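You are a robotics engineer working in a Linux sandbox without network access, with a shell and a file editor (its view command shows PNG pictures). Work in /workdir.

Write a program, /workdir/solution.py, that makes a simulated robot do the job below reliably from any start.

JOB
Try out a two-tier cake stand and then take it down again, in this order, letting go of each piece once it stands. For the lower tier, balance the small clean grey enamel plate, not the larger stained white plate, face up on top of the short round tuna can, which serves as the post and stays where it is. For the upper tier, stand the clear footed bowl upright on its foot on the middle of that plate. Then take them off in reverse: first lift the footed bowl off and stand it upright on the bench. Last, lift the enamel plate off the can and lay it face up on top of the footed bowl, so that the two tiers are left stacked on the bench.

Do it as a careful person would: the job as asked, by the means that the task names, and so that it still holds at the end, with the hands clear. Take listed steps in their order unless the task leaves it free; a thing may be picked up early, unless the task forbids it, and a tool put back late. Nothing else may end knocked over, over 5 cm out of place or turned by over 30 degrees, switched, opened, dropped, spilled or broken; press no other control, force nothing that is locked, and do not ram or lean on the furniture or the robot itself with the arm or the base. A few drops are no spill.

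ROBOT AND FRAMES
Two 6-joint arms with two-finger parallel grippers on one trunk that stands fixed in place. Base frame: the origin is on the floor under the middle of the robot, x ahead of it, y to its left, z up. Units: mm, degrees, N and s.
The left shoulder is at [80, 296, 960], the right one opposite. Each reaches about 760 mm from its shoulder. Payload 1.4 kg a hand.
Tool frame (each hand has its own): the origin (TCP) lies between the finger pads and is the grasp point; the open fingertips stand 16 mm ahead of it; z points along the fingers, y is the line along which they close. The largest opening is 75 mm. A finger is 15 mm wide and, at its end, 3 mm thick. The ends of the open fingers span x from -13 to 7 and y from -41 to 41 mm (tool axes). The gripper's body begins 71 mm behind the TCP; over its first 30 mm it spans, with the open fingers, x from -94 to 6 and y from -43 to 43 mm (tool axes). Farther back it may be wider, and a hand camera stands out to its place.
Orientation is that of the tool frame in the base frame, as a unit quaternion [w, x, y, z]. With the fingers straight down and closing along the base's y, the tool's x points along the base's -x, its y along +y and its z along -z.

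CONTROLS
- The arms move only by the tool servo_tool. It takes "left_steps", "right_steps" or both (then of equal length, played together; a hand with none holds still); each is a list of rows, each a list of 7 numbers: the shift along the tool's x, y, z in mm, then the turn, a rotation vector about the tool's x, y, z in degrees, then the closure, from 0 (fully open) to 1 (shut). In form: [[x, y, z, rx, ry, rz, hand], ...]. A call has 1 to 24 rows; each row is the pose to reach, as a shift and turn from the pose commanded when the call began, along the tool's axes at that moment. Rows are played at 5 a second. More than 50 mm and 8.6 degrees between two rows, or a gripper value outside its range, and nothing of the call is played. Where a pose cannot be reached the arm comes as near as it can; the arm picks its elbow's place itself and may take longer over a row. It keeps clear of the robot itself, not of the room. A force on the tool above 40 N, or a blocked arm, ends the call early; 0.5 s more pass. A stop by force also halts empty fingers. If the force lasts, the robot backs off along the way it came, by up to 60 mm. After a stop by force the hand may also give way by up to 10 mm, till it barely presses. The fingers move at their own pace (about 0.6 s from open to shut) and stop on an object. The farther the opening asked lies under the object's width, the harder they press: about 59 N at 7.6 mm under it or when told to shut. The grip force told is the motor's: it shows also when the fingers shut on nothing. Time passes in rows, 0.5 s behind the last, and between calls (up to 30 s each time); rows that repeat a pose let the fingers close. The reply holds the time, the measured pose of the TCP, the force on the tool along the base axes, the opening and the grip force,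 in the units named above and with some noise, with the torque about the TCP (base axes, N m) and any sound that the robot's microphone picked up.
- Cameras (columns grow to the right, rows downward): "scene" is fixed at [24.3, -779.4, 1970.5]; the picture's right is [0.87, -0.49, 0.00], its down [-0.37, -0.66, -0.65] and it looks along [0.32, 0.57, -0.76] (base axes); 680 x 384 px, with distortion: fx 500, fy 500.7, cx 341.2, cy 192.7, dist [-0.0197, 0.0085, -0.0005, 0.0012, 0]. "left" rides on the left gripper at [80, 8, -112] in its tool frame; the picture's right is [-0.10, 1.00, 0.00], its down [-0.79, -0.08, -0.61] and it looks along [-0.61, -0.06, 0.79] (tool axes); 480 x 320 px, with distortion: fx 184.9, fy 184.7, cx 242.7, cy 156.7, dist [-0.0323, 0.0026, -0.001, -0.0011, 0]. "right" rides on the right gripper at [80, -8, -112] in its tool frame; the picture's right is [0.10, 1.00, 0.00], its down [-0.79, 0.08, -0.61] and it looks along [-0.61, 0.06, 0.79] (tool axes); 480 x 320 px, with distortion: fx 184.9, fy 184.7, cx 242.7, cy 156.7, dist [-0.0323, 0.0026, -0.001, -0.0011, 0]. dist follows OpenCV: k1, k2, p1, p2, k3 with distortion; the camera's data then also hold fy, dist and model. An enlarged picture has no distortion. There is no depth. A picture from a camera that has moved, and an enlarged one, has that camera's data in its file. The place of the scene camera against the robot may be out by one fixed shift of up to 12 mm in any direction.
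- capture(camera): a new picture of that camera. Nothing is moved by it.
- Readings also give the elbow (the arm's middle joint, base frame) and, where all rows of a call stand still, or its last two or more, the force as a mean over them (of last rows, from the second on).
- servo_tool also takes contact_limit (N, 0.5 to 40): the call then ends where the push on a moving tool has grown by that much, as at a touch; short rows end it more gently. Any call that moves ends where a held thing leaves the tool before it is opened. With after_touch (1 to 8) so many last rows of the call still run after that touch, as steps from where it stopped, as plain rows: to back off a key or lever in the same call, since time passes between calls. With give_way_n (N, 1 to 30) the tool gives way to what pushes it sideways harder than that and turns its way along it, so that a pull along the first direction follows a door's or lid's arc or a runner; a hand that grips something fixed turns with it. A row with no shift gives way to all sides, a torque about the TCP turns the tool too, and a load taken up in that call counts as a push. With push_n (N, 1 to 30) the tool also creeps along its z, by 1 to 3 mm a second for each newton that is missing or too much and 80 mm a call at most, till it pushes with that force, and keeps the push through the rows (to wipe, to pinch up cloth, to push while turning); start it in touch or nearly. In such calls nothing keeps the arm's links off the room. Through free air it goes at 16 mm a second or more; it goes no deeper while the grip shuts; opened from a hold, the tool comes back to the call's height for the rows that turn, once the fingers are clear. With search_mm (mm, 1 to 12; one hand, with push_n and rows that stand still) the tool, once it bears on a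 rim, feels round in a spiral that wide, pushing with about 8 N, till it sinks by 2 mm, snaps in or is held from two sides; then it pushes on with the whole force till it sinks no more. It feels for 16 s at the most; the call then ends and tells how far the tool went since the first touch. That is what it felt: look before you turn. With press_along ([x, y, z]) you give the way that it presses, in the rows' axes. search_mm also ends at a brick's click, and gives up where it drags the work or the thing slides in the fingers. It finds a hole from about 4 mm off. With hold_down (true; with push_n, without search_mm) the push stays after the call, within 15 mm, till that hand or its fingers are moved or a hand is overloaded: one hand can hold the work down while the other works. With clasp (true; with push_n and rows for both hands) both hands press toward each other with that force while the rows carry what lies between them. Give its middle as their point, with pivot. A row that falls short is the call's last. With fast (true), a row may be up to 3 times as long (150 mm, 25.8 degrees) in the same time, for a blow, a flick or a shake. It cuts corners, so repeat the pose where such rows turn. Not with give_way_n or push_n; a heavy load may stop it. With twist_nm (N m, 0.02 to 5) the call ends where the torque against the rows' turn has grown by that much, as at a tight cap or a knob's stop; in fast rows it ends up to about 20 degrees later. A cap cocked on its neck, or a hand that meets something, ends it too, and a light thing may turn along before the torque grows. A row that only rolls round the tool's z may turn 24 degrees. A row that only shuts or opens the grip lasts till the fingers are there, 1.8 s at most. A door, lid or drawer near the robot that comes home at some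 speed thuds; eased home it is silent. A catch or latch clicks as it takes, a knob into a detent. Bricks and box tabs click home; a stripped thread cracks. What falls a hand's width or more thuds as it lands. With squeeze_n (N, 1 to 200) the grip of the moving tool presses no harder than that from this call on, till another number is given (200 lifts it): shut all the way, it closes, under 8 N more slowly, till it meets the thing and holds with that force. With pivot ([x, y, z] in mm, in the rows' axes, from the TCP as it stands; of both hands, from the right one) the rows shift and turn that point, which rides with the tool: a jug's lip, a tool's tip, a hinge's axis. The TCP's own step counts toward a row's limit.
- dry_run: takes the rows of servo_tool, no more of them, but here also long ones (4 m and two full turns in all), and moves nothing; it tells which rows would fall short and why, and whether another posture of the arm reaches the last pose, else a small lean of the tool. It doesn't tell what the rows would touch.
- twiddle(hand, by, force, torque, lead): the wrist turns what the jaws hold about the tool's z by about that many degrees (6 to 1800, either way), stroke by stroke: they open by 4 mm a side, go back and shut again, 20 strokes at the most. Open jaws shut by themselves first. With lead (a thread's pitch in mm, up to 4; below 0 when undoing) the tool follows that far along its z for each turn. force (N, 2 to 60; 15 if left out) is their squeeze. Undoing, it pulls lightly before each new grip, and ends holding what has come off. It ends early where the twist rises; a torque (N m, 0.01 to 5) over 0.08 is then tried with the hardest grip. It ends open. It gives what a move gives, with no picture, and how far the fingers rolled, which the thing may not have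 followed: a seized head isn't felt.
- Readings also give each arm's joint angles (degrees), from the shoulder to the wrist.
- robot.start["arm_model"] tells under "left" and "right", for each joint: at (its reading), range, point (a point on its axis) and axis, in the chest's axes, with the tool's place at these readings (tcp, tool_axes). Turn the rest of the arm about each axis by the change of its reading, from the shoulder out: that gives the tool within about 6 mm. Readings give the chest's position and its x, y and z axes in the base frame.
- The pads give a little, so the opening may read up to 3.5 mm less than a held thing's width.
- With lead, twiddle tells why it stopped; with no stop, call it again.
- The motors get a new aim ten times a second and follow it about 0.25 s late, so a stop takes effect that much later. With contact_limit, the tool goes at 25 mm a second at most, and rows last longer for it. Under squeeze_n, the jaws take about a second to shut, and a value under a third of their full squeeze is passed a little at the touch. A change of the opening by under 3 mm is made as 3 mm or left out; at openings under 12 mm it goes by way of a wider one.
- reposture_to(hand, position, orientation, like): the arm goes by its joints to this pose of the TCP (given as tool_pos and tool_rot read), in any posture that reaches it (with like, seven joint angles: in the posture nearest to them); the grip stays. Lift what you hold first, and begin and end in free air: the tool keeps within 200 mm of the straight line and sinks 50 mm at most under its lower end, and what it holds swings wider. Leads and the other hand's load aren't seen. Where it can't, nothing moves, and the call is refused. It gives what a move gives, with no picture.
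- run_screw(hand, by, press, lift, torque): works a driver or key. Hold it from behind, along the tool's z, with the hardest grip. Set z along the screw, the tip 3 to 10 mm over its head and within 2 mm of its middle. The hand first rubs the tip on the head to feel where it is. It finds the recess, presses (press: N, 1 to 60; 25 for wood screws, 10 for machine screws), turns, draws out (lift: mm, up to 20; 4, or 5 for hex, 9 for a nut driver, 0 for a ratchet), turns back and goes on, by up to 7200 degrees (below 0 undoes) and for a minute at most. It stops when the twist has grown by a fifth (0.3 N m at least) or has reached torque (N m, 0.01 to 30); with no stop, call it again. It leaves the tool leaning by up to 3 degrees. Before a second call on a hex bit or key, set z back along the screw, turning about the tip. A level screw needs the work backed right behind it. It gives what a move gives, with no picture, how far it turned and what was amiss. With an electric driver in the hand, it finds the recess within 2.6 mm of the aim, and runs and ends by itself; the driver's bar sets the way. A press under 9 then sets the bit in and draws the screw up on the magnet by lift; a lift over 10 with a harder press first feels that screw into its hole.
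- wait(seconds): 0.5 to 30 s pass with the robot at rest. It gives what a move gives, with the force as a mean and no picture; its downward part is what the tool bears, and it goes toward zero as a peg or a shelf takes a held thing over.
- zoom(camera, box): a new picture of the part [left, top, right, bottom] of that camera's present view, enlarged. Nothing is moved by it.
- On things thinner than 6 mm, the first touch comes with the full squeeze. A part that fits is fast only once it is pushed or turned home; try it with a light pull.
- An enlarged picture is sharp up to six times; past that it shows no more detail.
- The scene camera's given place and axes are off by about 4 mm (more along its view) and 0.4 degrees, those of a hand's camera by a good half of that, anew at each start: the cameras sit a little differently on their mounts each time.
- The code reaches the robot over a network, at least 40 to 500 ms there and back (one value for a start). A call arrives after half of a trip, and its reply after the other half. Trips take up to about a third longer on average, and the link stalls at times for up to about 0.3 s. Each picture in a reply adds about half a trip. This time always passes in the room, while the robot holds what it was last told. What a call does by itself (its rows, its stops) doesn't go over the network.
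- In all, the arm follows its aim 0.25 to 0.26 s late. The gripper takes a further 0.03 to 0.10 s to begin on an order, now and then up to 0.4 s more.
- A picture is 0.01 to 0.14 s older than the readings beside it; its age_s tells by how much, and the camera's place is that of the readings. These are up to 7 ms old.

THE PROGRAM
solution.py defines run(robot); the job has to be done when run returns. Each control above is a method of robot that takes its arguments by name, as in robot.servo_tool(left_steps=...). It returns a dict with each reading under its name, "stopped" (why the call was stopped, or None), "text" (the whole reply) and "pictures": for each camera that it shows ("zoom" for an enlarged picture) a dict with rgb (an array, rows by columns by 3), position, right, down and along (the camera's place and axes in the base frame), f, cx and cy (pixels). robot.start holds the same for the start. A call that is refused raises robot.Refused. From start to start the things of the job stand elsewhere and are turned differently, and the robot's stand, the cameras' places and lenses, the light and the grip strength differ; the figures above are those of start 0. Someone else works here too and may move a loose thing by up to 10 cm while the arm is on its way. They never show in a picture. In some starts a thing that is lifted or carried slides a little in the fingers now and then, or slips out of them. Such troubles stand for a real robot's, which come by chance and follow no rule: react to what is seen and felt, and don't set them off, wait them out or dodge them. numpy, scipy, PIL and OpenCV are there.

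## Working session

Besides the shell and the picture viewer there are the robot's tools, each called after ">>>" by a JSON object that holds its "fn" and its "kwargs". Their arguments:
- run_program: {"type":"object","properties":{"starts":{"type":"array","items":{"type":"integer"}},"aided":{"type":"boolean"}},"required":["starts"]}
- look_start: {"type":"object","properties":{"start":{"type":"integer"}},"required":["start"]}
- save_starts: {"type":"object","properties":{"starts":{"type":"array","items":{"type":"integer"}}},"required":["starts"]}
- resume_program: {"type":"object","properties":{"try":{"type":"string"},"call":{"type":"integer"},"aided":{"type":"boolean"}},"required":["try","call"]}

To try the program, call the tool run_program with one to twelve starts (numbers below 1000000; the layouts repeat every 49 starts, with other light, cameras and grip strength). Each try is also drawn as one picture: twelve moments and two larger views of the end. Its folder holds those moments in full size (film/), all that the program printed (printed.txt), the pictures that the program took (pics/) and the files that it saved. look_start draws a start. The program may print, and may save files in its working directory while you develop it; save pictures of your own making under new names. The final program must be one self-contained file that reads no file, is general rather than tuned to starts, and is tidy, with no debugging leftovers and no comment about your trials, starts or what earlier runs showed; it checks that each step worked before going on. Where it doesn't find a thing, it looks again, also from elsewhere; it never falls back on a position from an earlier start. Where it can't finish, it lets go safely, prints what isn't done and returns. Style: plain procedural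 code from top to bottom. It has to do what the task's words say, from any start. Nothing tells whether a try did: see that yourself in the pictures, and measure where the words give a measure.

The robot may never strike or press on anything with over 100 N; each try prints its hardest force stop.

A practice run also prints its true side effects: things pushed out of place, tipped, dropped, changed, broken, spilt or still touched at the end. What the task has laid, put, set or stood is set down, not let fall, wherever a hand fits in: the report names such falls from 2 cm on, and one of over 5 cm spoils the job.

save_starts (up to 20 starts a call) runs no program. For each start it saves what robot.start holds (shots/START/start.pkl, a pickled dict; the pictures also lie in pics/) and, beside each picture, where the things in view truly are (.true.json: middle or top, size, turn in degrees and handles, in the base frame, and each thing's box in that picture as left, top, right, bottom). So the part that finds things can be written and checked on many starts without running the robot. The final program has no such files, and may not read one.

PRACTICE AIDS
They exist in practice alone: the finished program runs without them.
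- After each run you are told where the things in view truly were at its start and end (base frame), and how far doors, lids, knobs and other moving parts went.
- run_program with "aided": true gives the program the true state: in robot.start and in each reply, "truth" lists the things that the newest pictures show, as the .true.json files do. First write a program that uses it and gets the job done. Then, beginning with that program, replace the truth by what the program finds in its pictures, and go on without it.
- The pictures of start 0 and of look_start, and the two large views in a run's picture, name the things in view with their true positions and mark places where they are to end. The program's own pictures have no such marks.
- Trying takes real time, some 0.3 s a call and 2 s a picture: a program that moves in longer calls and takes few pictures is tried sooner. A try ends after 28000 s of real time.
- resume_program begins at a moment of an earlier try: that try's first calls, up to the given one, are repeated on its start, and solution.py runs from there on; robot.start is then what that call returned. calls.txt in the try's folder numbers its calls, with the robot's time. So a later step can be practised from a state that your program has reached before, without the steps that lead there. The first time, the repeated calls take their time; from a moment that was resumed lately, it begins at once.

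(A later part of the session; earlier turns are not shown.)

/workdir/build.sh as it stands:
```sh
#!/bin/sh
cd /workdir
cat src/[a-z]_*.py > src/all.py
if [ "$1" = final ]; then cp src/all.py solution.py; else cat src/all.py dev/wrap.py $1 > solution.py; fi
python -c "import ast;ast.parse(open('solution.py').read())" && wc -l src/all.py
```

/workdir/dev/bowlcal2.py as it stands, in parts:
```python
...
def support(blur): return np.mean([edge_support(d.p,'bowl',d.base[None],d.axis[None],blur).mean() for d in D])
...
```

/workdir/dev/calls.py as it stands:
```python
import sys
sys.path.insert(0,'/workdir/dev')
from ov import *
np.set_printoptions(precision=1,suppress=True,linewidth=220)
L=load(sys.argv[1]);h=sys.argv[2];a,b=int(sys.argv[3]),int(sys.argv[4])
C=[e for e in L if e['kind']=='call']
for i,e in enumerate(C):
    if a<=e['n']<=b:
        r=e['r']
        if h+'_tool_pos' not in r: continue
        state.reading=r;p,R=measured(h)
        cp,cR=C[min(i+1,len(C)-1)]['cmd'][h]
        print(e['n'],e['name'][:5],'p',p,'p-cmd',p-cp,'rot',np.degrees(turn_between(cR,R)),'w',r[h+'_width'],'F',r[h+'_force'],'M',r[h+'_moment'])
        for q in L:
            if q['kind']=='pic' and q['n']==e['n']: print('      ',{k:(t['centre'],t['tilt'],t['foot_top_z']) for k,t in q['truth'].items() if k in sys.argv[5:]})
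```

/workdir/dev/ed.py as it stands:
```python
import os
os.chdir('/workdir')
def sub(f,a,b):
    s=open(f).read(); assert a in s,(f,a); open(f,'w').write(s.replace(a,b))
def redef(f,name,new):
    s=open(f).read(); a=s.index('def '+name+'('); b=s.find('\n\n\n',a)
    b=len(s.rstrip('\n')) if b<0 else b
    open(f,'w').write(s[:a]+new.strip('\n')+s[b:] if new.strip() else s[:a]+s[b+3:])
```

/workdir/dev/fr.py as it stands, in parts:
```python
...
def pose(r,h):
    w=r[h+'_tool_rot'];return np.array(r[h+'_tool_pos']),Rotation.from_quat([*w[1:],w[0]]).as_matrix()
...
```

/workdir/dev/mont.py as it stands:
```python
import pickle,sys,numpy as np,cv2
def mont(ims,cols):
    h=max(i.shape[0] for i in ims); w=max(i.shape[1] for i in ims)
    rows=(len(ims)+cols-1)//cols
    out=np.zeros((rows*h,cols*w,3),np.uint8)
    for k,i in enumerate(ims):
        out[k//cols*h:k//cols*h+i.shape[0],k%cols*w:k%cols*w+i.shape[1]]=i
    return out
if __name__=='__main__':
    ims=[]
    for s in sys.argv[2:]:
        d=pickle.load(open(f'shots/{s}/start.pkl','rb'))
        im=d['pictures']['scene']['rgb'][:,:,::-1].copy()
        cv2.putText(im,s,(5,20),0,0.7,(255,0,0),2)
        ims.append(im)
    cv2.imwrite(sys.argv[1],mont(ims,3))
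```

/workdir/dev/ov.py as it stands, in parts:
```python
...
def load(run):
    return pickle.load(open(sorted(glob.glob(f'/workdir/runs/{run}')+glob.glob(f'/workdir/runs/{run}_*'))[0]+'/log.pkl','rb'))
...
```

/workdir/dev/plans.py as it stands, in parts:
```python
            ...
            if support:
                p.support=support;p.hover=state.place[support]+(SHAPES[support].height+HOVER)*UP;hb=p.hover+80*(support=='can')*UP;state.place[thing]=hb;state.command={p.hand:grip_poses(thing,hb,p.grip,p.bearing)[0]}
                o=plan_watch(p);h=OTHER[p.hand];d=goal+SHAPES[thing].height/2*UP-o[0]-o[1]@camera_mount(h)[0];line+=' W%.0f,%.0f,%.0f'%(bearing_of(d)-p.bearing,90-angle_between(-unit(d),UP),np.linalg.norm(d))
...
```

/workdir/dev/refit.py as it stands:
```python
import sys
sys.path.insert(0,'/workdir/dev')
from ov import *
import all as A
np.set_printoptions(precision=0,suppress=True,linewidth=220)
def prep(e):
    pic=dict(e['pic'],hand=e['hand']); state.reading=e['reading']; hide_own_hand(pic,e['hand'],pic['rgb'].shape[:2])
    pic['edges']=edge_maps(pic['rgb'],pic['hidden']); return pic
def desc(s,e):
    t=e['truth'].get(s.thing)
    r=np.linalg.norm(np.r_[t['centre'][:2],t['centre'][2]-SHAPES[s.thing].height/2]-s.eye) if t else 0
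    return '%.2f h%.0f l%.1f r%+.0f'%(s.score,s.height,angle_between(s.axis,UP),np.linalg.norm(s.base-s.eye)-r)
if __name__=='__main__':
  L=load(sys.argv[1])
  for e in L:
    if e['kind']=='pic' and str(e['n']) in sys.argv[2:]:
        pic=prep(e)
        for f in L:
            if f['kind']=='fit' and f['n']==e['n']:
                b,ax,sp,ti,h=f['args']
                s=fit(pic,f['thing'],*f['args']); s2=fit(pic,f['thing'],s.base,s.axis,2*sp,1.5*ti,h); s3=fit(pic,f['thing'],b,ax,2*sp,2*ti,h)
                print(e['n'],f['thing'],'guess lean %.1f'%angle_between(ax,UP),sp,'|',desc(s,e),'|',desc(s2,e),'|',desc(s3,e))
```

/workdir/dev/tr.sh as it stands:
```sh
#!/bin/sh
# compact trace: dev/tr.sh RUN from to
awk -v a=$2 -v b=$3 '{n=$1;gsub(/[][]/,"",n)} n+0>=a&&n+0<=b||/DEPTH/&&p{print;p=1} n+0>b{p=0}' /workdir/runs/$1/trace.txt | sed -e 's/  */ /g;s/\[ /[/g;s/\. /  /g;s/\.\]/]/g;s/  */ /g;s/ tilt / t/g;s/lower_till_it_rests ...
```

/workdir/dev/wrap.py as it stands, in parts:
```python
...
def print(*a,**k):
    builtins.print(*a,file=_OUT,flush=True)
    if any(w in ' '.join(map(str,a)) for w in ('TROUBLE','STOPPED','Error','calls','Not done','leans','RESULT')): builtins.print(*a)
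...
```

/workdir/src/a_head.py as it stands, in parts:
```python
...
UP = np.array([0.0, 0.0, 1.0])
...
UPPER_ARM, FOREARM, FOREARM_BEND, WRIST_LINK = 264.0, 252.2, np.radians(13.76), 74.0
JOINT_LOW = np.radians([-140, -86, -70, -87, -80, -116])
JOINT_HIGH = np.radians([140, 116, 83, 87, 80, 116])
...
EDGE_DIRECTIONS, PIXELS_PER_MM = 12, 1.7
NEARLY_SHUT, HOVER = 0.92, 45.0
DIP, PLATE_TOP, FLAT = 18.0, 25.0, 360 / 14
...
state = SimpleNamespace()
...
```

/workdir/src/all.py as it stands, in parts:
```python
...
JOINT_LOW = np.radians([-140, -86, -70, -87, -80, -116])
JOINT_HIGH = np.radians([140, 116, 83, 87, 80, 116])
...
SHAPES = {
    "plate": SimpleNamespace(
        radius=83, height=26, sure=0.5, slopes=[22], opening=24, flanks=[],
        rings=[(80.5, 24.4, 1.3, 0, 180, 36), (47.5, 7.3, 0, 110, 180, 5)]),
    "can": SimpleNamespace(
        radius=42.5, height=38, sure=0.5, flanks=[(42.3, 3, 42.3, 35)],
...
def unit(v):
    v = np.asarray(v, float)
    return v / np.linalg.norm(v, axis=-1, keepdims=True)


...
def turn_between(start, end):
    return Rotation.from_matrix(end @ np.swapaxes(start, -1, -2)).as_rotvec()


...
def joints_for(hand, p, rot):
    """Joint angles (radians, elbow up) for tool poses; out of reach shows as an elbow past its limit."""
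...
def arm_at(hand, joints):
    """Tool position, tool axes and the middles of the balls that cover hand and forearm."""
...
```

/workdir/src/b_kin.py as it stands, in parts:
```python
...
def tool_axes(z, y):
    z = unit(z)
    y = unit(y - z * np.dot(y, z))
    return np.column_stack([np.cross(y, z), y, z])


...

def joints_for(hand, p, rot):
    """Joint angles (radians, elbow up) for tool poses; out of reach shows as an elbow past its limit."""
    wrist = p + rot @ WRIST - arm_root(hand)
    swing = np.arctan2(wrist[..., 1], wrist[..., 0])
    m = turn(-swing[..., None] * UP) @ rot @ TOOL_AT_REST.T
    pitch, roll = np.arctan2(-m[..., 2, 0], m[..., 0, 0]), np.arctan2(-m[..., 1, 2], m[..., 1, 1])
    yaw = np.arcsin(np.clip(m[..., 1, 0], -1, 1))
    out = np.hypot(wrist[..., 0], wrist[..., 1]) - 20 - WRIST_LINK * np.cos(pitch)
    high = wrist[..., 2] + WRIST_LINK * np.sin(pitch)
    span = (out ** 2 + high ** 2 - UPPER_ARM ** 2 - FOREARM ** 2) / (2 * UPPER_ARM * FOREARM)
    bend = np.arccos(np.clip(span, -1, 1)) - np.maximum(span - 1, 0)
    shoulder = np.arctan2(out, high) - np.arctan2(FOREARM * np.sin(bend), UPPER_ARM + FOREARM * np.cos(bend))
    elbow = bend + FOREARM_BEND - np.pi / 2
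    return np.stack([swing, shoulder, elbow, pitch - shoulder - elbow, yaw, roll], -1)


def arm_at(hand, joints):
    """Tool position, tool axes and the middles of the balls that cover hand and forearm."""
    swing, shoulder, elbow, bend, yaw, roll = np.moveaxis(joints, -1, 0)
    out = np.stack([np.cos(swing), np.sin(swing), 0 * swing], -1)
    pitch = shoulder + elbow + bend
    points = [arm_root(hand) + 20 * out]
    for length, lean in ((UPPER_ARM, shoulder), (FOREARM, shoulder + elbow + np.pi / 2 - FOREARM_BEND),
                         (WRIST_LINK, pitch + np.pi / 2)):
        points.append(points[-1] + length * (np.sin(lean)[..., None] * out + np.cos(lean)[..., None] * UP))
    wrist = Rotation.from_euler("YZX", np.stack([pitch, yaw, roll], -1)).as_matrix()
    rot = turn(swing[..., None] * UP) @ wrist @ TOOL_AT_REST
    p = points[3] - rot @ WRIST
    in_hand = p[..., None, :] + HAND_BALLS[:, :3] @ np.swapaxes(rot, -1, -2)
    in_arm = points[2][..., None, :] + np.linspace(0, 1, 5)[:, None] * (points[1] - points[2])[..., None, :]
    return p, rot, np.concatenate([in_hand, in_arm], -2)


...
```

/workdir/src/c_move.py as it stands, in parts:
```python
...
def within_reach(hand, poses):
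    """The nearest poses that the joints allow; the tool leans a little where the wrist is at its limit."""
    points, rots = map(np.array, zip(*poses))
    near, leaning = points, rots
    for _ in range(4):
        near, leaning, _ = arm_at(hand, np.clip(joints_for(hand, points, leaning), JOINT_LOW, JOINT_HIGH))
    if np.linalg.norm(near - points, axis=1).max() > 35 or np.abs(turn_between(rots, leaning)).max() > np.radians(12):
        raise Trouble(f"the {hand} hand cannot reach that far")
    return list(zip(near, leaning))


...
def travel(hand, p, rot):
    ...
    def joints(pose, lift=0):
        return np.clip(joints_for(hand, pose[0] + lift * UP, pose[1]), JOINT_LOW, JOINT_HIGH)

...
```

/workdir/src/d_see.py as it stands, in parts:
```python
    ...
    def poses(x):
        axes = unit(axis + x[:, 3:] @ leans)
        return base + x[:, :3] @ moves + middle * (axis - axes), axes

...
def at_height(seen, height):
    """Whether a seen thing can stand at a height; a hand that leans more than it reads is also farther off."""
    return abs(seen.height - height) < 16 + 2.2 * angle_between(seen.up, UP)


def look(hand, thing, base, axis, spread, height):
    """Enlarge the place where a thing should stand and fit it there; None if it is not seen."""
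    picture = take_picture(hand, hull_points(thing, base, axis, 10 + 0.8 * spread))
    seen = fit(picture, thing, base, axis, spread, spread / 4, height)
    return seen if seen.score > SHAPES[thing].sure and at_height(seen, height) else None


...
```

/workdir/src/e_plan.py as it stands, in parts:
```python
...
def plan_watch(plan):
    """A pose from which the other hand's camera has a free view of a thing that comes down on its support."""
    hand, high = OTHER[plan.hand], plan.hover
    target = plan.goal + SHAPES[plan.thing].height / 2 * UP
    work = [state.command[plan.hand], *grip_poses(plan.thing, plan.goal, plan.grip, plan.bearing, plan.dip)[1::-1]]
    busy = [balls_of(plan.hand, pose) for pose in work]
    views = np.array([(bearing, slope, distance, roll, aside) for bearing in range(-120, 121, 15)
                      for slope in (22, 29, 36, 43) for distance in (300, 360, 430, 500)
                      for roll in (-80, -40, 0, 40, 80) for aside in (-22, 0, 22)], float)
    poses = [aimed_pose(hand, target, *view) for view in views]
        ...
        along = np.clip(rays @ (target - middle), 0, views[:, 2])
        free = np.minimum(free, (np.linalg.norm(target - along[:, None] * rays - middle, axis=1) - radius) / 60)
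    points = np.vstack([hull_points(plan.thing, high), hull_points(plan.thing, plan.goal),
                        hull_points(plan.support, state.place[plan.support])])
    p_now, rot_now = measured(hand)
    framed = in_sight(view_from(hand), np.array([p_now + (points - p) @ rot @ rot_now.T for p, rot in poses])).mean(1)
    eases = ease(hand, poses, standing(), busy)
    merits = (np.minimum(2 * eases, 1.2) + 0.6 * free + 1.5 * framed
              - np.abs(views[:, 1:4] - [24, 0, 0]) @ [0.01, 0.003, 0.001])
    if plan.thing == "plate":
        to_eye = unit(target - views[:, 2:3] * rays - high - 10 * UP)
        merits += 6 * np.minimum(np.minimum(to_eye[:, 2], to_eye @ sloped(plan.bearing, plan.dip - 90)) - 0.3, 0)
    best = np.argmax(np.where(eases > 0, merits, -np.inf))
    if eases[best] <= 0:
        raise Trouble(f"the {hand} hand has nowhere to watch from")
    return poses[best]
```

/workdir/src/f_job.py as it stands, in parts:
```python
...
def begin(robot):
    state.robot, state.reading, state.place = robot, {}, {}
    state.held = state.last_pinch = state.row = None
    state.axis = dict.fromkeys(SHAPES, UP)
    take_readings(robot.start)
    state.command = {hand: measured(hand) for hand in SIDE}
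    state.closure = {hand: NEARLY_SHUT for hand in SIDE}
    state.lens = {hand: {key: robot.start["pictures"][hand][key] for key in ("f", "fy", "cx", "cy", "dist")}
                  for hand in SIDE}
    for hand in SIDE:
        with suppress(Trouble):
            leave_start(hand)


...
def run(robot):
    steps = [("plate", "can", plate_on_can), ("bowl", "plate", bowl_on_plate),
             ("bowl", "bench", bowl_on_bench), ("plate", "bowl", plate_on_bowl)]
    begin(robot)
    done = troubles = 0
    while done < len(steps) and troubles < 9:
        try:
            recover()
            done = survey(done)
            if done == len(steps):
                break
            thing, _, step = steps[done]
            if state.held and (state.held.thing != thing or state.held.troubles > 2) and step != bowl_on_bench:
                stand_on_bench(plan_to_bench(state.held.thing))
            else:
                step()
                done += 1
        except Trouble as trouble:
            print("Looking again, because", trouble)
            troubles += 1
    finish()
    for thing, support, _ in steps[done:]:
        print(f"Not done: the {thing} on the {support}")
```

```bash
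cd /workdir && python - <<'E'
exec(open('dev/ed.py').read())
A,C,D,E_,F='src/a_head.py','src/c_move.py','src/d_see.py','src/e_plan.py','src/f_job.py'
sub(E_,'''[24, 0, 0]) @ [0.01, 0.003, 0.001])
    if plan.thing == "plate":
        to_eye = unit(target - views[:, 2:3] * rays - high - 10 * UP)
''','''[29, 0, 0]) @ [0.02, 0.003, 0.001])
    eyes = target - views[:, 2:3] * rays
    for eye in state.watched_from:
        merits -= 0.6 * (np.linalg.norm(eyes - eye, axis=1) < 70)
    if plan.thing == "plate":
        to_eye = unit(eyes - high - 10 * UP)
''')
sub(E_,'''has nowhere to watch from")
    return poses[best]''','''has nowhere to watch from")
    state.watched_from.append(eyes[best])
    return poses[best]''')
sub(E_,'''"""A pose from which the other hand's camera has a free view of a thing that comes down on its support."""''','''"""A pose, not yet tried in this step, from which the other hand's camera sees a thing come down on its support."""''')
sub(F,"state.robot, state.reading, state.place = robot, {}, {}","state.robot, state.reading, state.place, state.watched_from = robot, {}, {}, []")
sub(F,'''                step()
                done += 1
''','''                step()
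                done, state.watched_from = done + 1, []
''')
sub(A,"NEARLY_SHUT, HOVER = 0.92, 45.0","NEARLY_SHUT, HOVER = 0.92, 40.0")
sub('dev/plans.py',"p.support=support;","p.support=support;state.watched_from=[];")
E
./build.sh; python dev/plans.py 6 16 35 20 46 0
```

```text
1166 src/all.py
 6|l-1 22 1.5 W55,29,300|r-1 40 1.3 W-55,29,300|r-1 40 1.4 y-300|r-1 22 1.4 W-105,29,360
16|l-1 22 1.5 W50,29,360|r-1 30 1.1 W-65,29,300|r-1 30 1.2 y-240|r-1 22 1.4 W-110,29,360
35|l+1 22 1.5 W105,36,360|(None)RELAY r 1.5 y-60|l-1 22 0.7 W125,29,360|l-1 22 0.9 y-60|l+1 22 1.5 W100,29,360
20|l-1 22 1.5 W55,29,360|r-1 30 1.1 W-60,29,300|r-1 30 1.2 y-300|r-1 22 1.3 W-105,29,360
46|r+1 22 1.5 W-95,29,300|(-0.5)RELAY r 1.5 y-120|l+1 22 0.5 W45,29,300|l+1 22 1.0 y270|l+1 22 1.3 W95,29,360
 0|l-1 22 1.5 W85,29,300|r-1 40 1.3 W-85,29,300|r-1 40 1.4 y-240|r+1 22 1.4 W-115,29,360
```

>>> {"fn": "run_program", "kwargs": {"starts": [6,18,19,21,22,24,25,27], "aided": true}}

```text
start 6: the program ran to its end; ended at 422 s after 258 calls; force stops 0; side effects: none; picture: runs/040_start6/film.png
truly, at the start (base frame, mm): enamel plate middle [449.0, 204.0, 913.0], turned 108.0 degrees; can of tuna middle [485.0, -83.0, 919.0], turned 59.0 degrees; footed trifle bowl middle [462.0, -285.0, 978.0], turned -25.0 degrees; tiled bench top [760.0, 20.0, 900.0], turned -90.0 degrees; towel drawer middle [586.0, 345.0, 746.0], slid to 0.0 (shut 0.0, open 380.0); cutlery drawer middle [586.0, -305.0, 746.0], slid to 0.1 (shut 0.0, open 380.0); mug middle [700.0, 320.0, 947.0], turned -120.0 degrees; mug middle [710.0, -280.0, 947.0], turned 110.0 degrees
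truly, at the end (base frame, mm): enamel plate middle [466.0, -301.0, 1037.0], turned 79.0 degrees; can of tuna middle [485.0, -83.0, 919.0], turned 59.0 degrees; footed trifle bowl middle [468.0, -301.0, 978.0], turned -35.0 degrees; tiled bench top [760.0, 20.0, 900.0], turned -90.0 degrees
truly, parts that move: towel drawer slides from 0 (shut) to 380 (open) mm: 0 at the start, 0 to 0 on the way, 0 at the end; cutlery drawer slides from 0 (shut) to 380 (open) mm: 0.1 at the start, 0.1 to 0.1 on the way, 0.1 at the end
calls 258 time 421.9 cpu 114

start 18: the program ran to its end; ended at 545 s after 297 calls; force stops 0; side effects: none; picture: runs/040_start18/film.png
truly, at the start (base frame, mm): enamel plate middle [458.0, 203.0, 913.0], turned 61.0 degrees; can of tuna middle [450.0, -1.0, 919.0], turned 22.0 degrees; footed trifle bowl middle [468.0, -321.0, 978.0], turned 33.0 degrees; tiled bench top [760.0, 20.0, 900.0], turned -90.0 degrees; towel drawer middle [586.0, 345.0, 746.0], slid to 0.0 (shut 0.0, open 380.0); mug middle [700.0, 320.0, 947.0], turned -120.0 degrees
truly, at the end (base frame, mm): enamel plate middle [455.0, -245.0, 1037.0], turned 47.0 degrees; can of tuna middle [450.0, -1.0, 919.0], turned 22.0 degrees; footed trifle bowl middle [456.0, -244.0, 978.0], turned 28.0 degrees; tiled bench top [760.0, 20.0, 900.0], turned -90.0 degrees
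truly, parts that move: towel drawer slides from 0 (shut) to 380 (open) mm: 0 at the start, 0 to 0 on the way, 0 at the end; cutlery drawer slides from 0 (shut) to 380 (open) mm: 0.1 at the start, 0.1 to 0.1 on the way, 0.1 at the end
calls 297 time 545.3 cpu 117

start 19: the program ran to its end; ended at 548 s after 277 calls; force stops 0; side effects: none; picture: runs/040_start19/film.png
truly, at the start (base frame, mm): enamel plate middle [484.0, 90.0, 913.0], turned -120.0 degrees; can of tuna middle [465.0, -171.0, 919.0], turned -50.0 degrees; footed trifle bowl middle [470.0, -410.0, 978.0], turned 45.0 degrees; tiled bench top [760.0, -80.0, 900.0], turned -90.0 degrees; towel drawer middle [586.0, 245.0, 746.0], slid to 0.0 (shut 0.0, open 380.0); cutlery drawer middle [586.0, -405.0, 746.0], slid to 0.1 (shut 0.0, open 380.0); mug middle [700.0, 220.0, 947.0], turned -120.0 degrees; mug middle [710.0, -380.0, 947.0], turned 110.0 degrees; teaspoon middle [720.0, -200.0, 907.0], turned -5.0 degrees
truly, at the end (base frame, mm): enamel plate middle [488.0, 67.0, 1037.0], turned -129.0 degrees; can of tuna middle [465.0, -171.0, 919.0], turned -50.0 degrees; footed trifle bowl middle [489.0, 68.0, 978.0], turned 107.0 degrees; tiled bench top [760.0, -80.0, 900.0], turned -90.0 degrees
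truly, parts that move: towel drawer slides from 0 (shut) to 380 (open) mm: 0 at the start, 0 to 0 on the way, 0 at the end; cutlery drawer slides from 0 (shut) to 380 (open) mm: 0.1 at the start, 0.1 to 0.1 on the way, 0.1 at the end
calls 277 time 547.9 cpu 111

start 21: the program ran to its end; ended at 496 s after 291 calls; force stops 0; side effects: none; picture: runs/040_start21/film.png
truly, at the start (base frame, mm): enamel plate middle [451.0, 178.0, 913.0], turned -89.0 degrees; can of tuna middle [509.0, -7.0, 919.0], turned -165.0 degrees; footed trifle bowl middle [496.0, -351.0, 978.0], turned 112.0 degrees; tiled bench top [760.0, 20.0, 900.0], turned -90.0 degrees; towel drawer middle [586.0, 345.0, 746.0], slid to 0.0 (shut 0.0, open 380.0); cutlery drawer middle [586.0, -305.0, 746.0], slid to 0.1 (shut 0.0, open 380.0); mug middle [700.0, 320.0, 947.0], turned -120.0 degrees; mug middle [710.0, -280.0, 947.0], turned 110.0 degrees
truly, at the end (base frame, mm): enamel plate middle [508.0, -202.0, 1038.0], turned -113.0 degrees; can of tuna middle [509.0, -7.0, 919.0], turned -165.0 degrees; footed trifle bowl middle [509.0, -202.0, 978.0], turned 100.0 degrees; tiled bench top [760.0, 20.0, 900.0], turned -90.0 degrees
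truly, parts that move: towel drawer slides from 0 (shut) to 380 (open) mm: 0 at the start, 0 to 0 on the way, 0 at the end; cutlery drawer slides from 0 (shut) to 380 (open) mm: 0.1 at the start, 0.1 to 0.1 on the way, 0.1 at the end; kettle lid turns from 0 (shut) to 82 (open) degrees: -0 at the start, -0 to -0 on the way, -0 at the end
calls 291 time 495.7 cpu 113

start 22: the program ran to its end; ended at 479 s after 278 calls; force stops 0; side effects: none; picture: runs/040_start22/film.png
truly, at the start (base frame, mm): enamel plate middle [473.0, 271.0, 913.0], turned 144.0 degrees; can of tuna middle [511.0, 6.0, 919.0], turned 177.0 degrees; footed trifle bowl middle [476.0, -259.0, 978.0], turned 27.0 degrees; tiled bench top [760.0, 20.0, 900.0], turned -90.0 degrees; towel drawer middle [586.0, 345.0, 746.0], slid to 0.0 (shut 0.0, open 380.0); cutlery drawer middle [586.0, -305.0, 746.0], slid to 0.1 (shut 0.0, open 380.0); mug middle [710.0, -280.0, 947.0], turned 110.0 degrees
truly, at the end (base frame, mm): enamel plate middle [495.0, -208.0, 1037.0], turned 134.0 degrees; can of tuna middle [511.0, 6.0, 919.0], turned 177.0 degrees; footed trifle bowl middle [495.0, -207.0, 978.0], turned 24.0 degrees; tiled bench top [760.0, 20.0, 900.0], turned -90.0 degrees
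truly, parts that move: towel drawer slides from 0 (shut) to 380 (open) mm: 0 at the start, 0 to 0 on the way, 0 at the end; cutlery drawer slides from 0 (shut) to 380 (open) mm: 0.1 at the start, 0.1 to 0.1 on the way, 0.1 at the end; toaster browning dial turns from 0 (shut) to 250 (open) degrees: 100 at the start, 100 to 100 on the way, 100 at the end; kitchen scale tare button slides from 0 (shut) to 2 (open) mm: -0 at the start, -0 to -0 on the way, -0 at the end; kettle lid turns from 0 (shut) to 82 (open) degrees: -0 at the start, -0 to -0 on the way, -0 at the end
calls 278 time 478.6 cpu 112

start 24: the program ran to its end; ended at 470 s after 286 calls; force stops 0; side effects: none; picture: runs/040_start24/film.png
truly, at the start (base frame, mm): enamel plate middle [475.0, 280.0, 913.0], turned 175.0 degrees; can of tuna middle [446.0, 11.0, 919.0], turned -41.0 degrees; footed trifle bowl middle [465.0, -207.0, 978.0], turned 156.0 degrees; tiled bench top [760.0, 20.0, 900.0], turned -90.0 degrees; towel drawer middle [586.0, 345.0, 746.0], slid to 0.0 (shut 0.0, open 380.0); cutlery drawer middle [586.0, -305.0, 746.0], slid to 0.1 (shut 0.0, open 380.0); mug middle [700.0, 320.0, 947.0], turned -120.0 degrees; mug middle [710.0, -280.0, 947.0], turned 110.0 degrees
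truly, at the end (base frame, mm): enamel plate middle [469.0, -203.0, 1037.0], turned 154.0 degrees; can of tuna middle [446.0, 11.0, 919.0], turned -41.0 degrees; footed trifle bowl middle [469.0, -202.0, 978.0], turned 150.0 degrees; tiled bench top [760.0, 20.0, 900.0], turned -90.0 degrees
truly, parts that move: towel drawer slides from 0 (shut) to 380 (open) mm: 0 at the start, 0 to 0 on the way, 0 at the end; cutlery drawer slides from 0 (shut) to 380 (open) mm: 0.1 at the start, 0.1 to 0.1 on the way, 0.1 at the end; toaster browning dial turns from 0 (shut) to 250 (open) degrees: 100 at the start, 100 to 100 on the way, 100 at the end
calls 286 time 469.9 cpu 116

start 25: the program ran to its end; ended at 498 s after 288 calls; force stops 0; side effects: none; picture: runs/040_start25/film.png
truly, at the start (base frame, mm): enamel plate middle [483.0, 166.0, 913.0], turned -100.0 degrees; can of tuna middle [536.0, -78.0, 919.0], turned -165.0 degrees; footed trifle bowl middle [500.0, -320.0, 978.0], turned 118.0 degrees; tiled bench top [760.0, -30.0, 900.0], turned -90.0 degrees; towel drawer middle [586.0, 295.0, 746.0], slid to 0.0 (shut 0.0, open 380.0); mug middle [700.0, 270.0, 947.0], turned -120.0 degrees
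truly, at the end (base frame, mm): enamel plate middle [519.0, -259.0, 1037.0], turned -118.0 degrees; can of tuna middle [536.0, -78.0, 919.0], turned -165.0 degrees; footed trifle bowl middle [520.0, -259.0, 978.0], turned 96.0 degrees; tiled bench top [760.0, -30.0, 900.0], turned -90.0 degrees
truly, parts that move: towel drawer slides from 0 (shut) to 380 (open) mm: 0 at the start, 0 to 0 on the way, 0 at the end; toaster browning dial turns from 0 (shut) to 250 (open) degrees: 100 at the start, 100 to 100 on the way, 100 at the end; cutlery drawer slides from 0 (shut) to 380 (open) mm: 0.1 at the start, 0.1 to 0.1 on the way, 0.1 at the end; kitchen scale tare button slides from 0 (shut) to 2 (open) mm: -0 at the start, -0 to -0 on the way, -0 at the end; kettle lid turns from 0 (shut) to 82 (open) degrees: -0 at the start, -0 to -0 on the way, -0 at the end
calls 288 time 498.1 cpu 117

start 27: the program ran to its end; ended at 528 s after 309 calls; force stops 0; side effects: none; picture: runs/040_start27/film.png
truly, at the start (base frame, mm): enamel plate middle [439.0, 213.0, 913.0], turned 92.0 degrees; can of tuna middle [526.0, 2.0, 919.0], turned 173.0 degrees; footed trifle bowl middle [519.0, -234.0, 978.0], turned -114.0 degrees; tiled bench top [760.0, 20.0, 900.0], turned -90.0 degrees; towel drawer middle [586.0, 345.0, 746.0], slid to 0.0 (shut 0.0, open 380.0); cutlery drawer middle [586.0, -305.0, 746.0], slid to 0.1 (shut 0.0, open 380.0); mug middle [700.0, 320.0, 947.0], turned -120.0 degrees; mug middle [710.0, -280.0, 947.0], turned 110.0 degrees
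truly, at the end (base frame, mm): enamel plate middle [501.0, -244.0, 1037.0], turned 80.0 degrees; can of tuna middle [526.0, 2.0, 919.0], turned 173.0 degrees; footed trifle bowl middle [502.0, -243.0, 978.0], turned -112.0 degrees; tiled bench top [760.0, 20.0, 900.0], turned -90.0 degrees
truly, parts that move: towel drawer slides from 0 (shut) to 380 (open) mm: 0 at the start, 0 to 0 on the way, 0 at the end; cutlery drawer slides from 0 (shut) to 380 (open) mm: 0.1 at the start, 0.1 to 0.1 on the way, 0.1 at the end; kitchen scale tare button slides from 0 (shut) to 2 (open) mm: -0 at the start, -0 to -0 on the way, -0 at the end; kettle lid turns from 0 (shut) to 82 (open) degrees: -0 at the start, -0 to -0 on the way, -0 at the end
   [123] STOPPED stopped in row 7 (right hand): the held thing left the tool; the commanded pose is now the measured one
[123] TROUBLE in bowl_on_bench/carry : the right hand was stopped: stopped in row 7 (right hand): the held thing left the tool; the commanded pose is now the measured one
[146] TROUBLE in bowl_on_bench/carry : the right hand cannot reach that far
[152] TROUBLE in bowl_on_bench/carry : the right hand cannot reach that far
calls 309 time 528.0 cpu 140
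```

```bash
cd /workdir; python dev/res.py 040 | sed -e 's/D1[0-9.]*@[-0-9]*([0-9,t]*) //g;s/ e([-0-9,]*)//g;s/true//g' | tr -d '\n' | sed 's/040_/\n/g' | cut -c1-330; echo; python dev/bench3.py 040; dev/tr.sh 040_start27 105 200 | cut -c1-125
```

```text
start18   [8] plate r-1/22 w3.8 w3.8 (-1,-2,38)t0   [60] bowl r-1/40 w4.8 w4.8 (1,1,15)t2 (-2,-0,15)t2   [121] bowl r-1/40 w5.9 w5.9 bench t4   [162] plate r-1/22 w4.0 w4.0 (-2,-1,125)t4
start19   [12] plate l-1/22 w4.0 w4.0 (1,1,38)t0   [61] bowl r1/50 w4.7 w4.7 (1,-1,15)t1 (2,0,15)t1   [99] bowl r1/30 w6.8 w6.8 bench t1   [141] plate r1/22 w3.4 w3.4 (-2,-1,125)t3
start21   [12] plate r-1/22 w3.9 w3.9 (-2,-2,38)t0   [68] bowl r-1/30 w7.4 w6.5 (0,1,15)t2 (1,2,15)t2   [112] bowl r-1/30 w7.8 w7.8 bench t3   [155] plate r-1/22 w3.9 w3.4 (-2,-0,126)t3
start22   [12] plate l-1/22 w3.6 w3.6 (3,1,38)t0   [59] bowl r-1/30 w6.6 w6.6 (1,-1,15)t1 (1,1,15)t1   [102] bowl r-1/30 w6.8 w6.8 bench t3   [149] plate r-1/22 w3.6 w3.6 (-1,-2,125)t4
start24   [12] plate l-1/22 w3.6 w3.6 (2,-1,38)t0   [62] bowl r-1/40 w5.8 w5.8 (-0,0,15)t2 (1,2,15)t2   [108] bowl r-1/40 w5.4 w5.4 bench t4   [150] plate r-1/22 w4.0 w4.0 (-1,-1,125)t4
start25   [8] plate l-1/22 w4.1 w4.1 (2,4,38)t0   [66] bowl r-1/30 w5.8 w5.3 (1,2,15)t1 (3,1,15)t1   [112] bowl r-1/30 w7.0 w4.9 bench t4   [151] plate r-1/22 w4.1 w3.2 (-2,-0,125)t3
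start27   [12] plate l-1/22 w3.6 w3.3 (2,-1,38)t0   [62] bowl r-1/30 w6.6 w6.6 (1,1,15)t2 (1,2,15)t2   [110] bowl r-1/22 w7.3 ![123]carry (-2,-4,15)t7   [131] bowl r-1/30 w6.6 ![146]carry w6.6 ![152]carry w6.6 w5.6 bench t5   [188] plate r1/22 w3.6 w3.6 (-2,-1,125)t4
start6   [12] plate l-1/22 w3.7 w3.7 (3,4,38)t0   [60] bowl r-1/40 w6.2 w6.2 (1,0,15)t1 (2,-1,15)t1   [105] bowl r-1/40 w5.9 w5.9 bench t1   [149] plate r-1/22 w3.7 w3.7 (-3,-0,125)t4

-5 0 5 dist/bowl/plate/lat/z [261.21   0.5    0.57   1.54   0.69] min bowl 0.46 lat90 2.4
0 5 2 dist/bowl/plate/lat/z [272.69   0.5    0.56   0.93   1.36] min bowl 0.41 lat90 1.4
5 10 6 dist/bowl/plate/lat/z [268.29   0.57   0.6    1.11   1.28] min bowl 0.54 lat90 1.8
10 15 24 dist/bowl/plate/lat/z [266.33   0.52   0.55   1.07   1.34] min bowl 0.43 lat90 2.5
15 20 8 dist/bowl/plate/lat/z [272.26   0.52   0.54   1.84   1.37] min bowl 0.45 lat90 2.2
[109] locate plate [535.8 -5.3 938 ] h936 0.69 p.69 | plate c[528 2 951] t0 z938.0
[110] watch [3.3 2.2 15 ] t1.6 b.53 p.63 | TRUE [1 2 15] t2 err [2 0 0]
[110] plan_move bowl right side -1 slope 22 bearing 0.0 merit 1.02
[114] sight right bowl [533.9 8.1 952 ] lean 5.2 h 945| 0.56 | bowl c[528 2 1031] t2 z950.0
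[117] look_again 0.65 lean 6.0 h 945
[122] take w 7.3
 [123] STOPPED stopped in row 7 (right hand): the held thing left the tool; the commanded pose is now the measured one
[123] TROUBLE in bowl_on_bench/carry : the right hand was stopped: stopped in row 7 (right hand): the held thing left the too
[130] locate plate [537.2 -15 938 ] h941 0.74 p.74 | plate c[527 -9 951] t0 z938.0
[131] watch [-2.8 -4.9 15.5] t5.8 b.46 p.70 | TRUE [-2 -4 15] t7 err [-0 -1 1]
[131] plan_move bowl right side -1 slope 30 bearing 0.0 merit 1.16
[135] sight right bowl [529.2 -8.8 952 ] lean 6.2 h 955| 0.62 | bowl c[529 -6 1031] t7 z942.0
[138] look_again 0.59 lean 5.9 h 954
[141] look_again 0.55 lean 5.6 h 953
[146] take w 6.6
[146] TROUBLE in bowl_on_bench/carry : the right hand cannot reach that far
[151] locate plate [531.8 -12.3 938 ] h937 0.61 p.61 | plate c[529 -10 951] t0 z938.0
[152] take w 6.6
[152] TROUBLE in bowl_on_bench/carry : the right hand cannot reach that far
[157] locate plate [530.1 -11.7 938 ] h937 0.62 p.62 | plate c[529 -10 951] t0 z938.0
[158] take w 6.6
[162] carry w 5.6 bearing 5 held [483.1 -242.8 1031.7] | bowl c[481 -249 1113] t2 z1030.0
[179] lower z 1037.3 cmd 1035.2 held [491.3 -241.2 901 ] | bowl c[487 -248 983] t5 z894.0
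[186] locate bowl [495.3 -248.9 900 ] h897 0.52 b.52 | bowl c[492 -246 978] t0 z900.0
[188] locate plate [539 -16 938] h941 0.81 p.81 | plate c[529 -10 951] t0 z938.0
[188] plan_move plate right side 1 slope 22 bearing 10.0 merit 1.38
[192] sight right plate [541.8 -7.3 938 ] lean 5.6 h 941| 0.74 | plate c[529 -10 951] t0 z938.0
[195] look_again 0.78 lean 5.7 h 948
[200] take w 3.6
```

View /workdir/runs/040_start27/film.png

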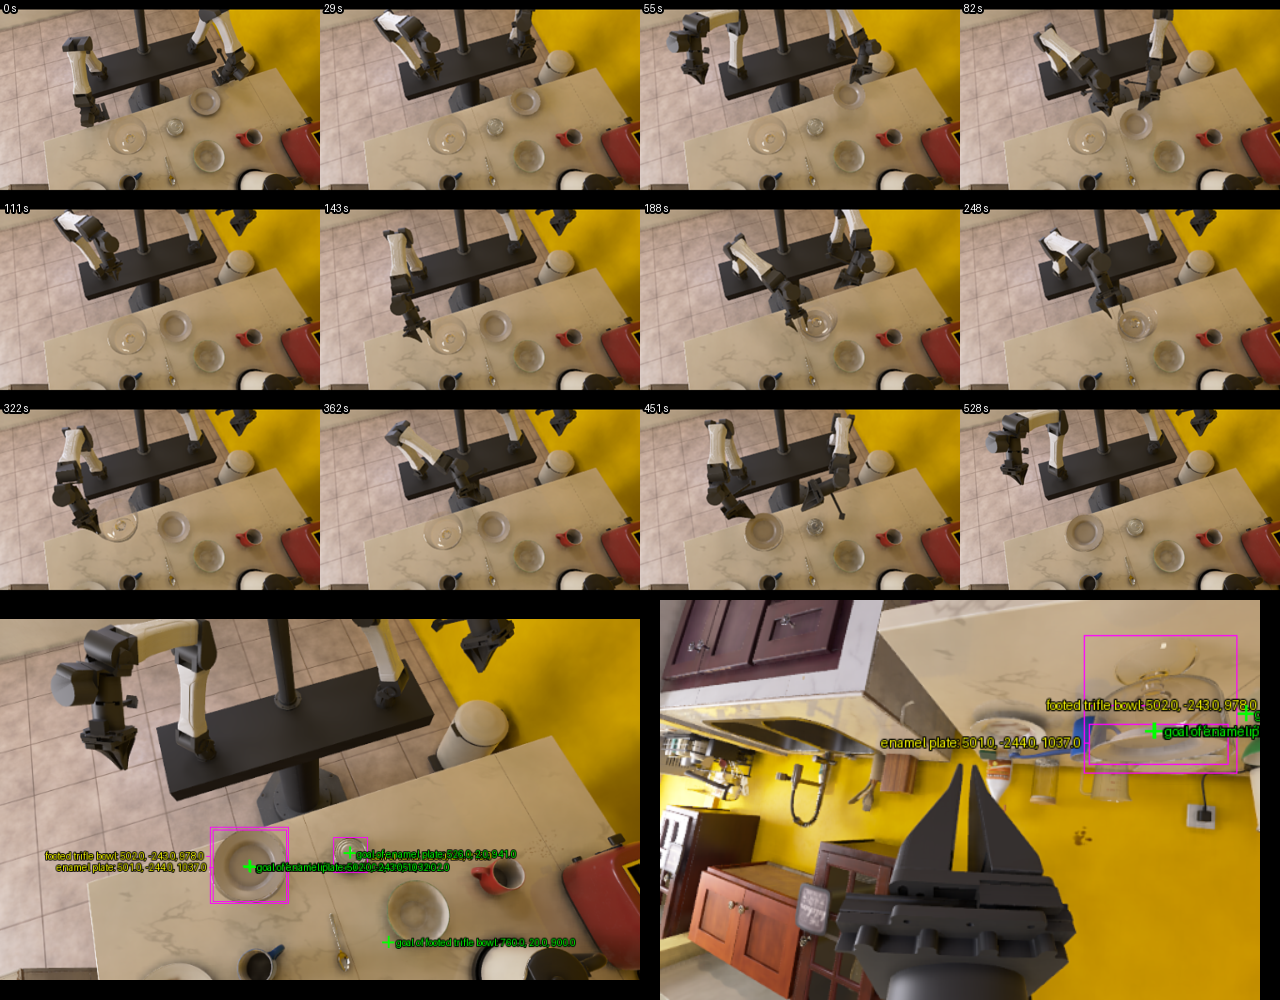

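```bash
cd /workdir && python dev/calls.py 040_start27 right 119 126 bowl | cut -c1-150; python dev/calls.py 040_start27 right 143 148 | cut -c1-120; python - <<'E'
import sys
sys.path.insert(0,'/workdir/dev')
from ov import *
np.set_printoptions(precision=1,suppress=True)
L=load('040_start27');C=[e for e in L if e['kind']=='call']
p,R=[e for e in C if e['n']==147][0]['cmd']['right']
for h in (0,20,40,60,80):
    q=p+h*UP;j=joints_for('right',q,R);n,l=q,R
    for _ in range(4): n,l,_=arm_at('right',np.clip(joints_for('right',q,l),JOINT_LOW,JOINT_HIGH))
    print(h,np.degrees(j),n-q,np.degrees(turn_between(R,l)))
E
```

```text
119 servo p [ 530.6  -93.8 1127. ] p-cmd [-3.3  0.3 -3.5] rot [-0.4  0.3 -0.1] w 45.2 F [-4.8, -2.2, -3.0] M [-0.01, 0.03, -0.07]
120 servo p [ 560.7  -86.7 1091.6] p-cmd [-2.1  0.7  6.1] rot [ 0.3 -0.3  0.1] w 45.2 F [-0.5, 0.1, 1.4] M [0.0, 0.08, -0.06]
121 servo p [ 561.1  -87.1 1083.1] p-cmd [-0.4  0.8  7.2] rot [ 0.7 -0.5  0.1] w 45.2 F [0.6, 0.7, 2.7] M [0.0, 0.13, -0.01]
122 servo p [ 561.2  -86.2 1083.3] p-cmd [-0.3  1.7  7.4] rot [ 0.9 -0.6  0.3] w 7.3 F [-1.4, -0.3, 1.2] M [-0.01, 0.17, -0.03]
123 servo p [ 559.4  -87.3 1146.7] p-cmd [0. 0. 0.] rot [0. 0. 0.] w 0.0 F [0.2, 0.5, 0.9] M [-0.04, 0.0, -0.01]
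124 servo p [ 559.6  -87.8 1146.7] p-cmd [ 0.2 -0.5  0. ] rot [-0.   0.  -0.2] w 44.6 F [0.0, -0.5, -0.2] M [0.0, -0.03, -0.02]
125 servo p [ 534.3  -94.7 1186.4] p-cmd [ 4.9 -0.7 -7.8] rot [-0.5  0.6  0.2] w 44.6 F [1.3, 0.1, -0.7] M [0.02, 0.0, 0.05]
126 servo p [ 530.4  -96.  1229.7] p-cmd [ 1.  -2.   0.5] rot [-0.1 -0.3  0.1] w 44.6 F [-6.6, -5.3, -8.3] M [0.02, -0.09, 0.08]
143 servo p [ 530.1  -91.5 1142.8] p-cmd [-1.5 -0.1  4.2] rot [ 0.  -0.5 -0.4] w 45.5 F [-3.9, -1.6, -3.9] M [0.02, 0.01
144 servo p [ 557.   -88.8 1095.6] p-cmd [-2.3 -0.8  7.3] rot [ 0.1 -0.5 -0.2] w 45.5 F [2.7, 2.3, 2.9] M [0.05, 0.01, -
145 servo p [ 557.9  -87.8 1092.2] p-cmd [-2.2 -0.4  7. ] rot [ 0.2 -0.4 -0.1] w 45.5 F [-1.2, -0.2, 0.9] M [-0.01, 0.04
146 servo p [ 558.4  -86.6 1090.8] p-cmd [-1.7  0.8  5.6] rot [ 0.3 -0.3  0.1] w 6.6 F [-2.1, -1.6, 0.7] M [0.07, 0.07, 
147 servo p [ 556.1  -89.4 1104.8] p-cmd [ -4.   -2.  -10.4] rot [-1.2  1.9  0.2] w 6.6 F [-8.3, -3.6, -8.3] M [-0.02, -
148 servo p [ 531.3  -88.9 1120.1] p-cmd [  1.2  -1.5 -15.1] rot [-1.9  2.1  0.5] w 6.6 F [5.0, 2.7, 2.8] M [-0.11, -0.0
0 [ 26.9  26.3 -27.7  39.3 -18.2  21.5] [-0. -0.  0.] [ 0. -0. -0.]
20 [ 26.9  28.2 -35.4  45.  -18.2  21.5] [0. 0. 0.] [ 0. -0. -0.]
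40 [ 26.9  31.2 -45.1  51.8 -18.2  21.5] [0. 0. 0.] [ 0. -0. -0.]
60 [ 26.9  37.1 -60.4  61.2 -18.2  21.5] [0. 0. 0.] [-0. -0. -0.]
80 [ 26.9  45.3 -80.5  73.  -18.2  21.5] [-224.2 -113.8 -592.9] [-42.3  83.3  -0. ]
```

```bash
cd /workdir && python - <<'E'
exec(open('dev/ed.py').read())
A,B,C='src/a_head.py','src/b_kin.py','src/c_move.py'
sub(B,"def joints_for(hand, p, rot):","def joints_for(hand, p, rot, least_bend=-np.inf):")
sub(B,"    bend = np.arccos(np.clip(span, -1, 1)) - np.maximum(span - 1, 0)\n","    bend = np.maximum(np.arccos(np.clip(span, -1, 1)) - np.maximum(span - 1, 0), least_bend)\n")
sub(B,'''def arm_at(hand, joints):''','''def nearest_joints(hand, p, rot):
    return np.clip(joints_for(hand, p, rot, np.radians(8)), JOINT_LOW, JOINT_HIGH)


def arm_at(hand, joints):''')
sub(A,"[-140, -86, -70, -87, -80, -116]","[-140, -86, -80, -87, -80, -116]")
sub(C,"arm_at(hand, np.clip(joints_for(hand, points, leaning), JOINT_LOW, JOINT_HIGH))","arm_at(hand, nearest_joints(hand, points, leaning))")
sub(C,"        return np.clip(joints_for(hand, pose[0] + lift * UP, pose[1]), JOINT_LOW, JOINT_HIGH)","        return nearest_joints(hand, pose[0] + lift * UP, pose[1])")
E
./build.sh; python - <<'E'
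import sys
sys.path.insert(0,'/workdir/dev')
from ov import *
np.set_printoptions(precision=1,suppress=True)
L=load('040_start27');C=[e for e in L if e['kind']=='call']
p,R=[e for e in C if e['n']==147][0]['cmd']['right']
for h in (60,80,100,120,140):
    q=p+h*UP
    try: n,l=within_reach('right',[(q,R)])[0];print(h,n-q,np.degrees(turn_between(R,l)))
    except Trouble as t: print(h,t)
# wrist limit case
p,R=np.array([300,250,1060.]),tool_axes(-UP,[0,1,0])
for h in (-60,-30,0,20):
    try: n,l=within_reach('left',[(p+h*UP,R)])[0];print(h,n-p-h*UP,np.degrees(turn_between(R,l)))
    except Trouble as t: print(h,t)
E
```

```text
1170 src/all.py
60 [0. 0. 0.] [-0. -0. -0.]
80 [-6.6 -3.3 -7.8] [ 0. -0. -0.]
100 [-15.1  -7.7 -19. ] [-0. -0. -0.]
120 the right hand cannot reach that far
140 the right hand cannot reach that far
-60 [ 0. -0.  0.] [-0. -0. -0.]
-30 [ 0. -0. -0.] [-0. -0.  0.]
0 [ 0. -0. -0.] [-1.3 -7.6 -0. ]
20 the left hand cannot reach that far
```

```bash
cd /workdir && sed -i 's/axis=1).max() > 35 or np.abs/axis=1).max() > 50 or np.abs/' src/c_move.py && for d in runs/040*; do grep -A1 plan_watch $d/trace.txt | grep -E "plan_watch|sight" | sed -e 's/.*plan_watch \(.\)[a-z]* bearing \(.*\) slope \(.*\) dist \(.*\)/\1\2,\3,\4/;s/.*sight [a-z]* \([a-z]*\).*| \(0\.[0-9]*\) |.*/\1 \2 |/' | tr '\n' ' '; grep locate $d/trace.txt | sed -e 's/.*locate \(.\)[a-z]* .* h\([0-9]*\) 0\(\.[0-9]*\) .*/\1\3/' | tr '\n' ' '; echo; done
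```

```text
l-90,29,300 can 0.62 | l-30,29,300 plate 0.53 | l-105,29,360 bowl 0.52 | p.82 c.68 b.52 b.53 p.83 p.69 b.54 p.81 
r30,29,300 can 0.70 | l-60,29,360 plate 0.62 | l-75,29,360 bowl 0.51 | p.88 c.72 b.52 b.47 p.79 p.65 b.53 p.80 
l-75,29,300 can 0.70 | l-30,29,300 plate 0.67 | l-105,29,360 bowl 0.53 | p.86 c.71 b.55 b.57 p.84 p.72 b.52 p.75 
r45,29,300 can 0.72 | l-30,29,300 plate 0.61 | l-105,29,360 bowl 0.56 | p.86 c.73 b.53 b.53 p.79 p.66 b.54 p.78 
r30,29,300 can 0.73 | l-30,29,300 plate 0.59 | l-105,29,360 bowl 0.51 | p.82 c.66 b.53 b.52 p.75 p.66 b.53 p.76 
r30,29,300 can 0.69 | l-30,29,300 plate 0.52 | l-105,29,360 bowl 0.52 | p.85 c.71 b.49 b.48 p.80 p.66 b.53 p.80 
r45,29,300 can 0.73 | l-30,29,300 plate 0.56 | l-105,29,360 bowl 0.52 | p.85 c.68 b.54 b.54 p.76 p.69 p.74 p.61 p.62 b.52 p.81 
r30,29,300 can 0.69 | l-30,29,300 plate 0.58 | l-105,29,360 bowl 0.48 | p.82 c.63 b.49 b.49 p.70 p.62 b.48 p.71 
```

```bash
cd /workdir && python - <<'E'
exec(open('dev/ed.py').read())
D='src/d_see.py'
sub(D,'''    return seen if seen.score > SHAPES[thing].sure and at_height(seen, height) else None''',
'''    behind_glass = state.held and thing == "plate"
    return seen if seen.score > SHAPES[thing].sure - 0.06 * bool(behind_glass) and at_height(seen, height) else None''')
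E
./build.sh; cat > dev/sum.sh <<'E'
#!/bin/sh
cd /workdir; python dev/res.py $1 | sed -e 's/D1[0-9.]*@[-0-9]*([0-9,t]*) //g;s/D1[0-9.]*@[-0-9]* //g;s/ e([-0-9,]*)//g;s/true//g;s/w[0-9.]* w/w/g' | tr -d '\n' | sed -e "s/$1_/\n/g;s/  *\[[0-9]*\] / |/g" | cut -c1-400; echo
E
chmod +x dev/sum.sh
```

```text
1171 src/all.py
```

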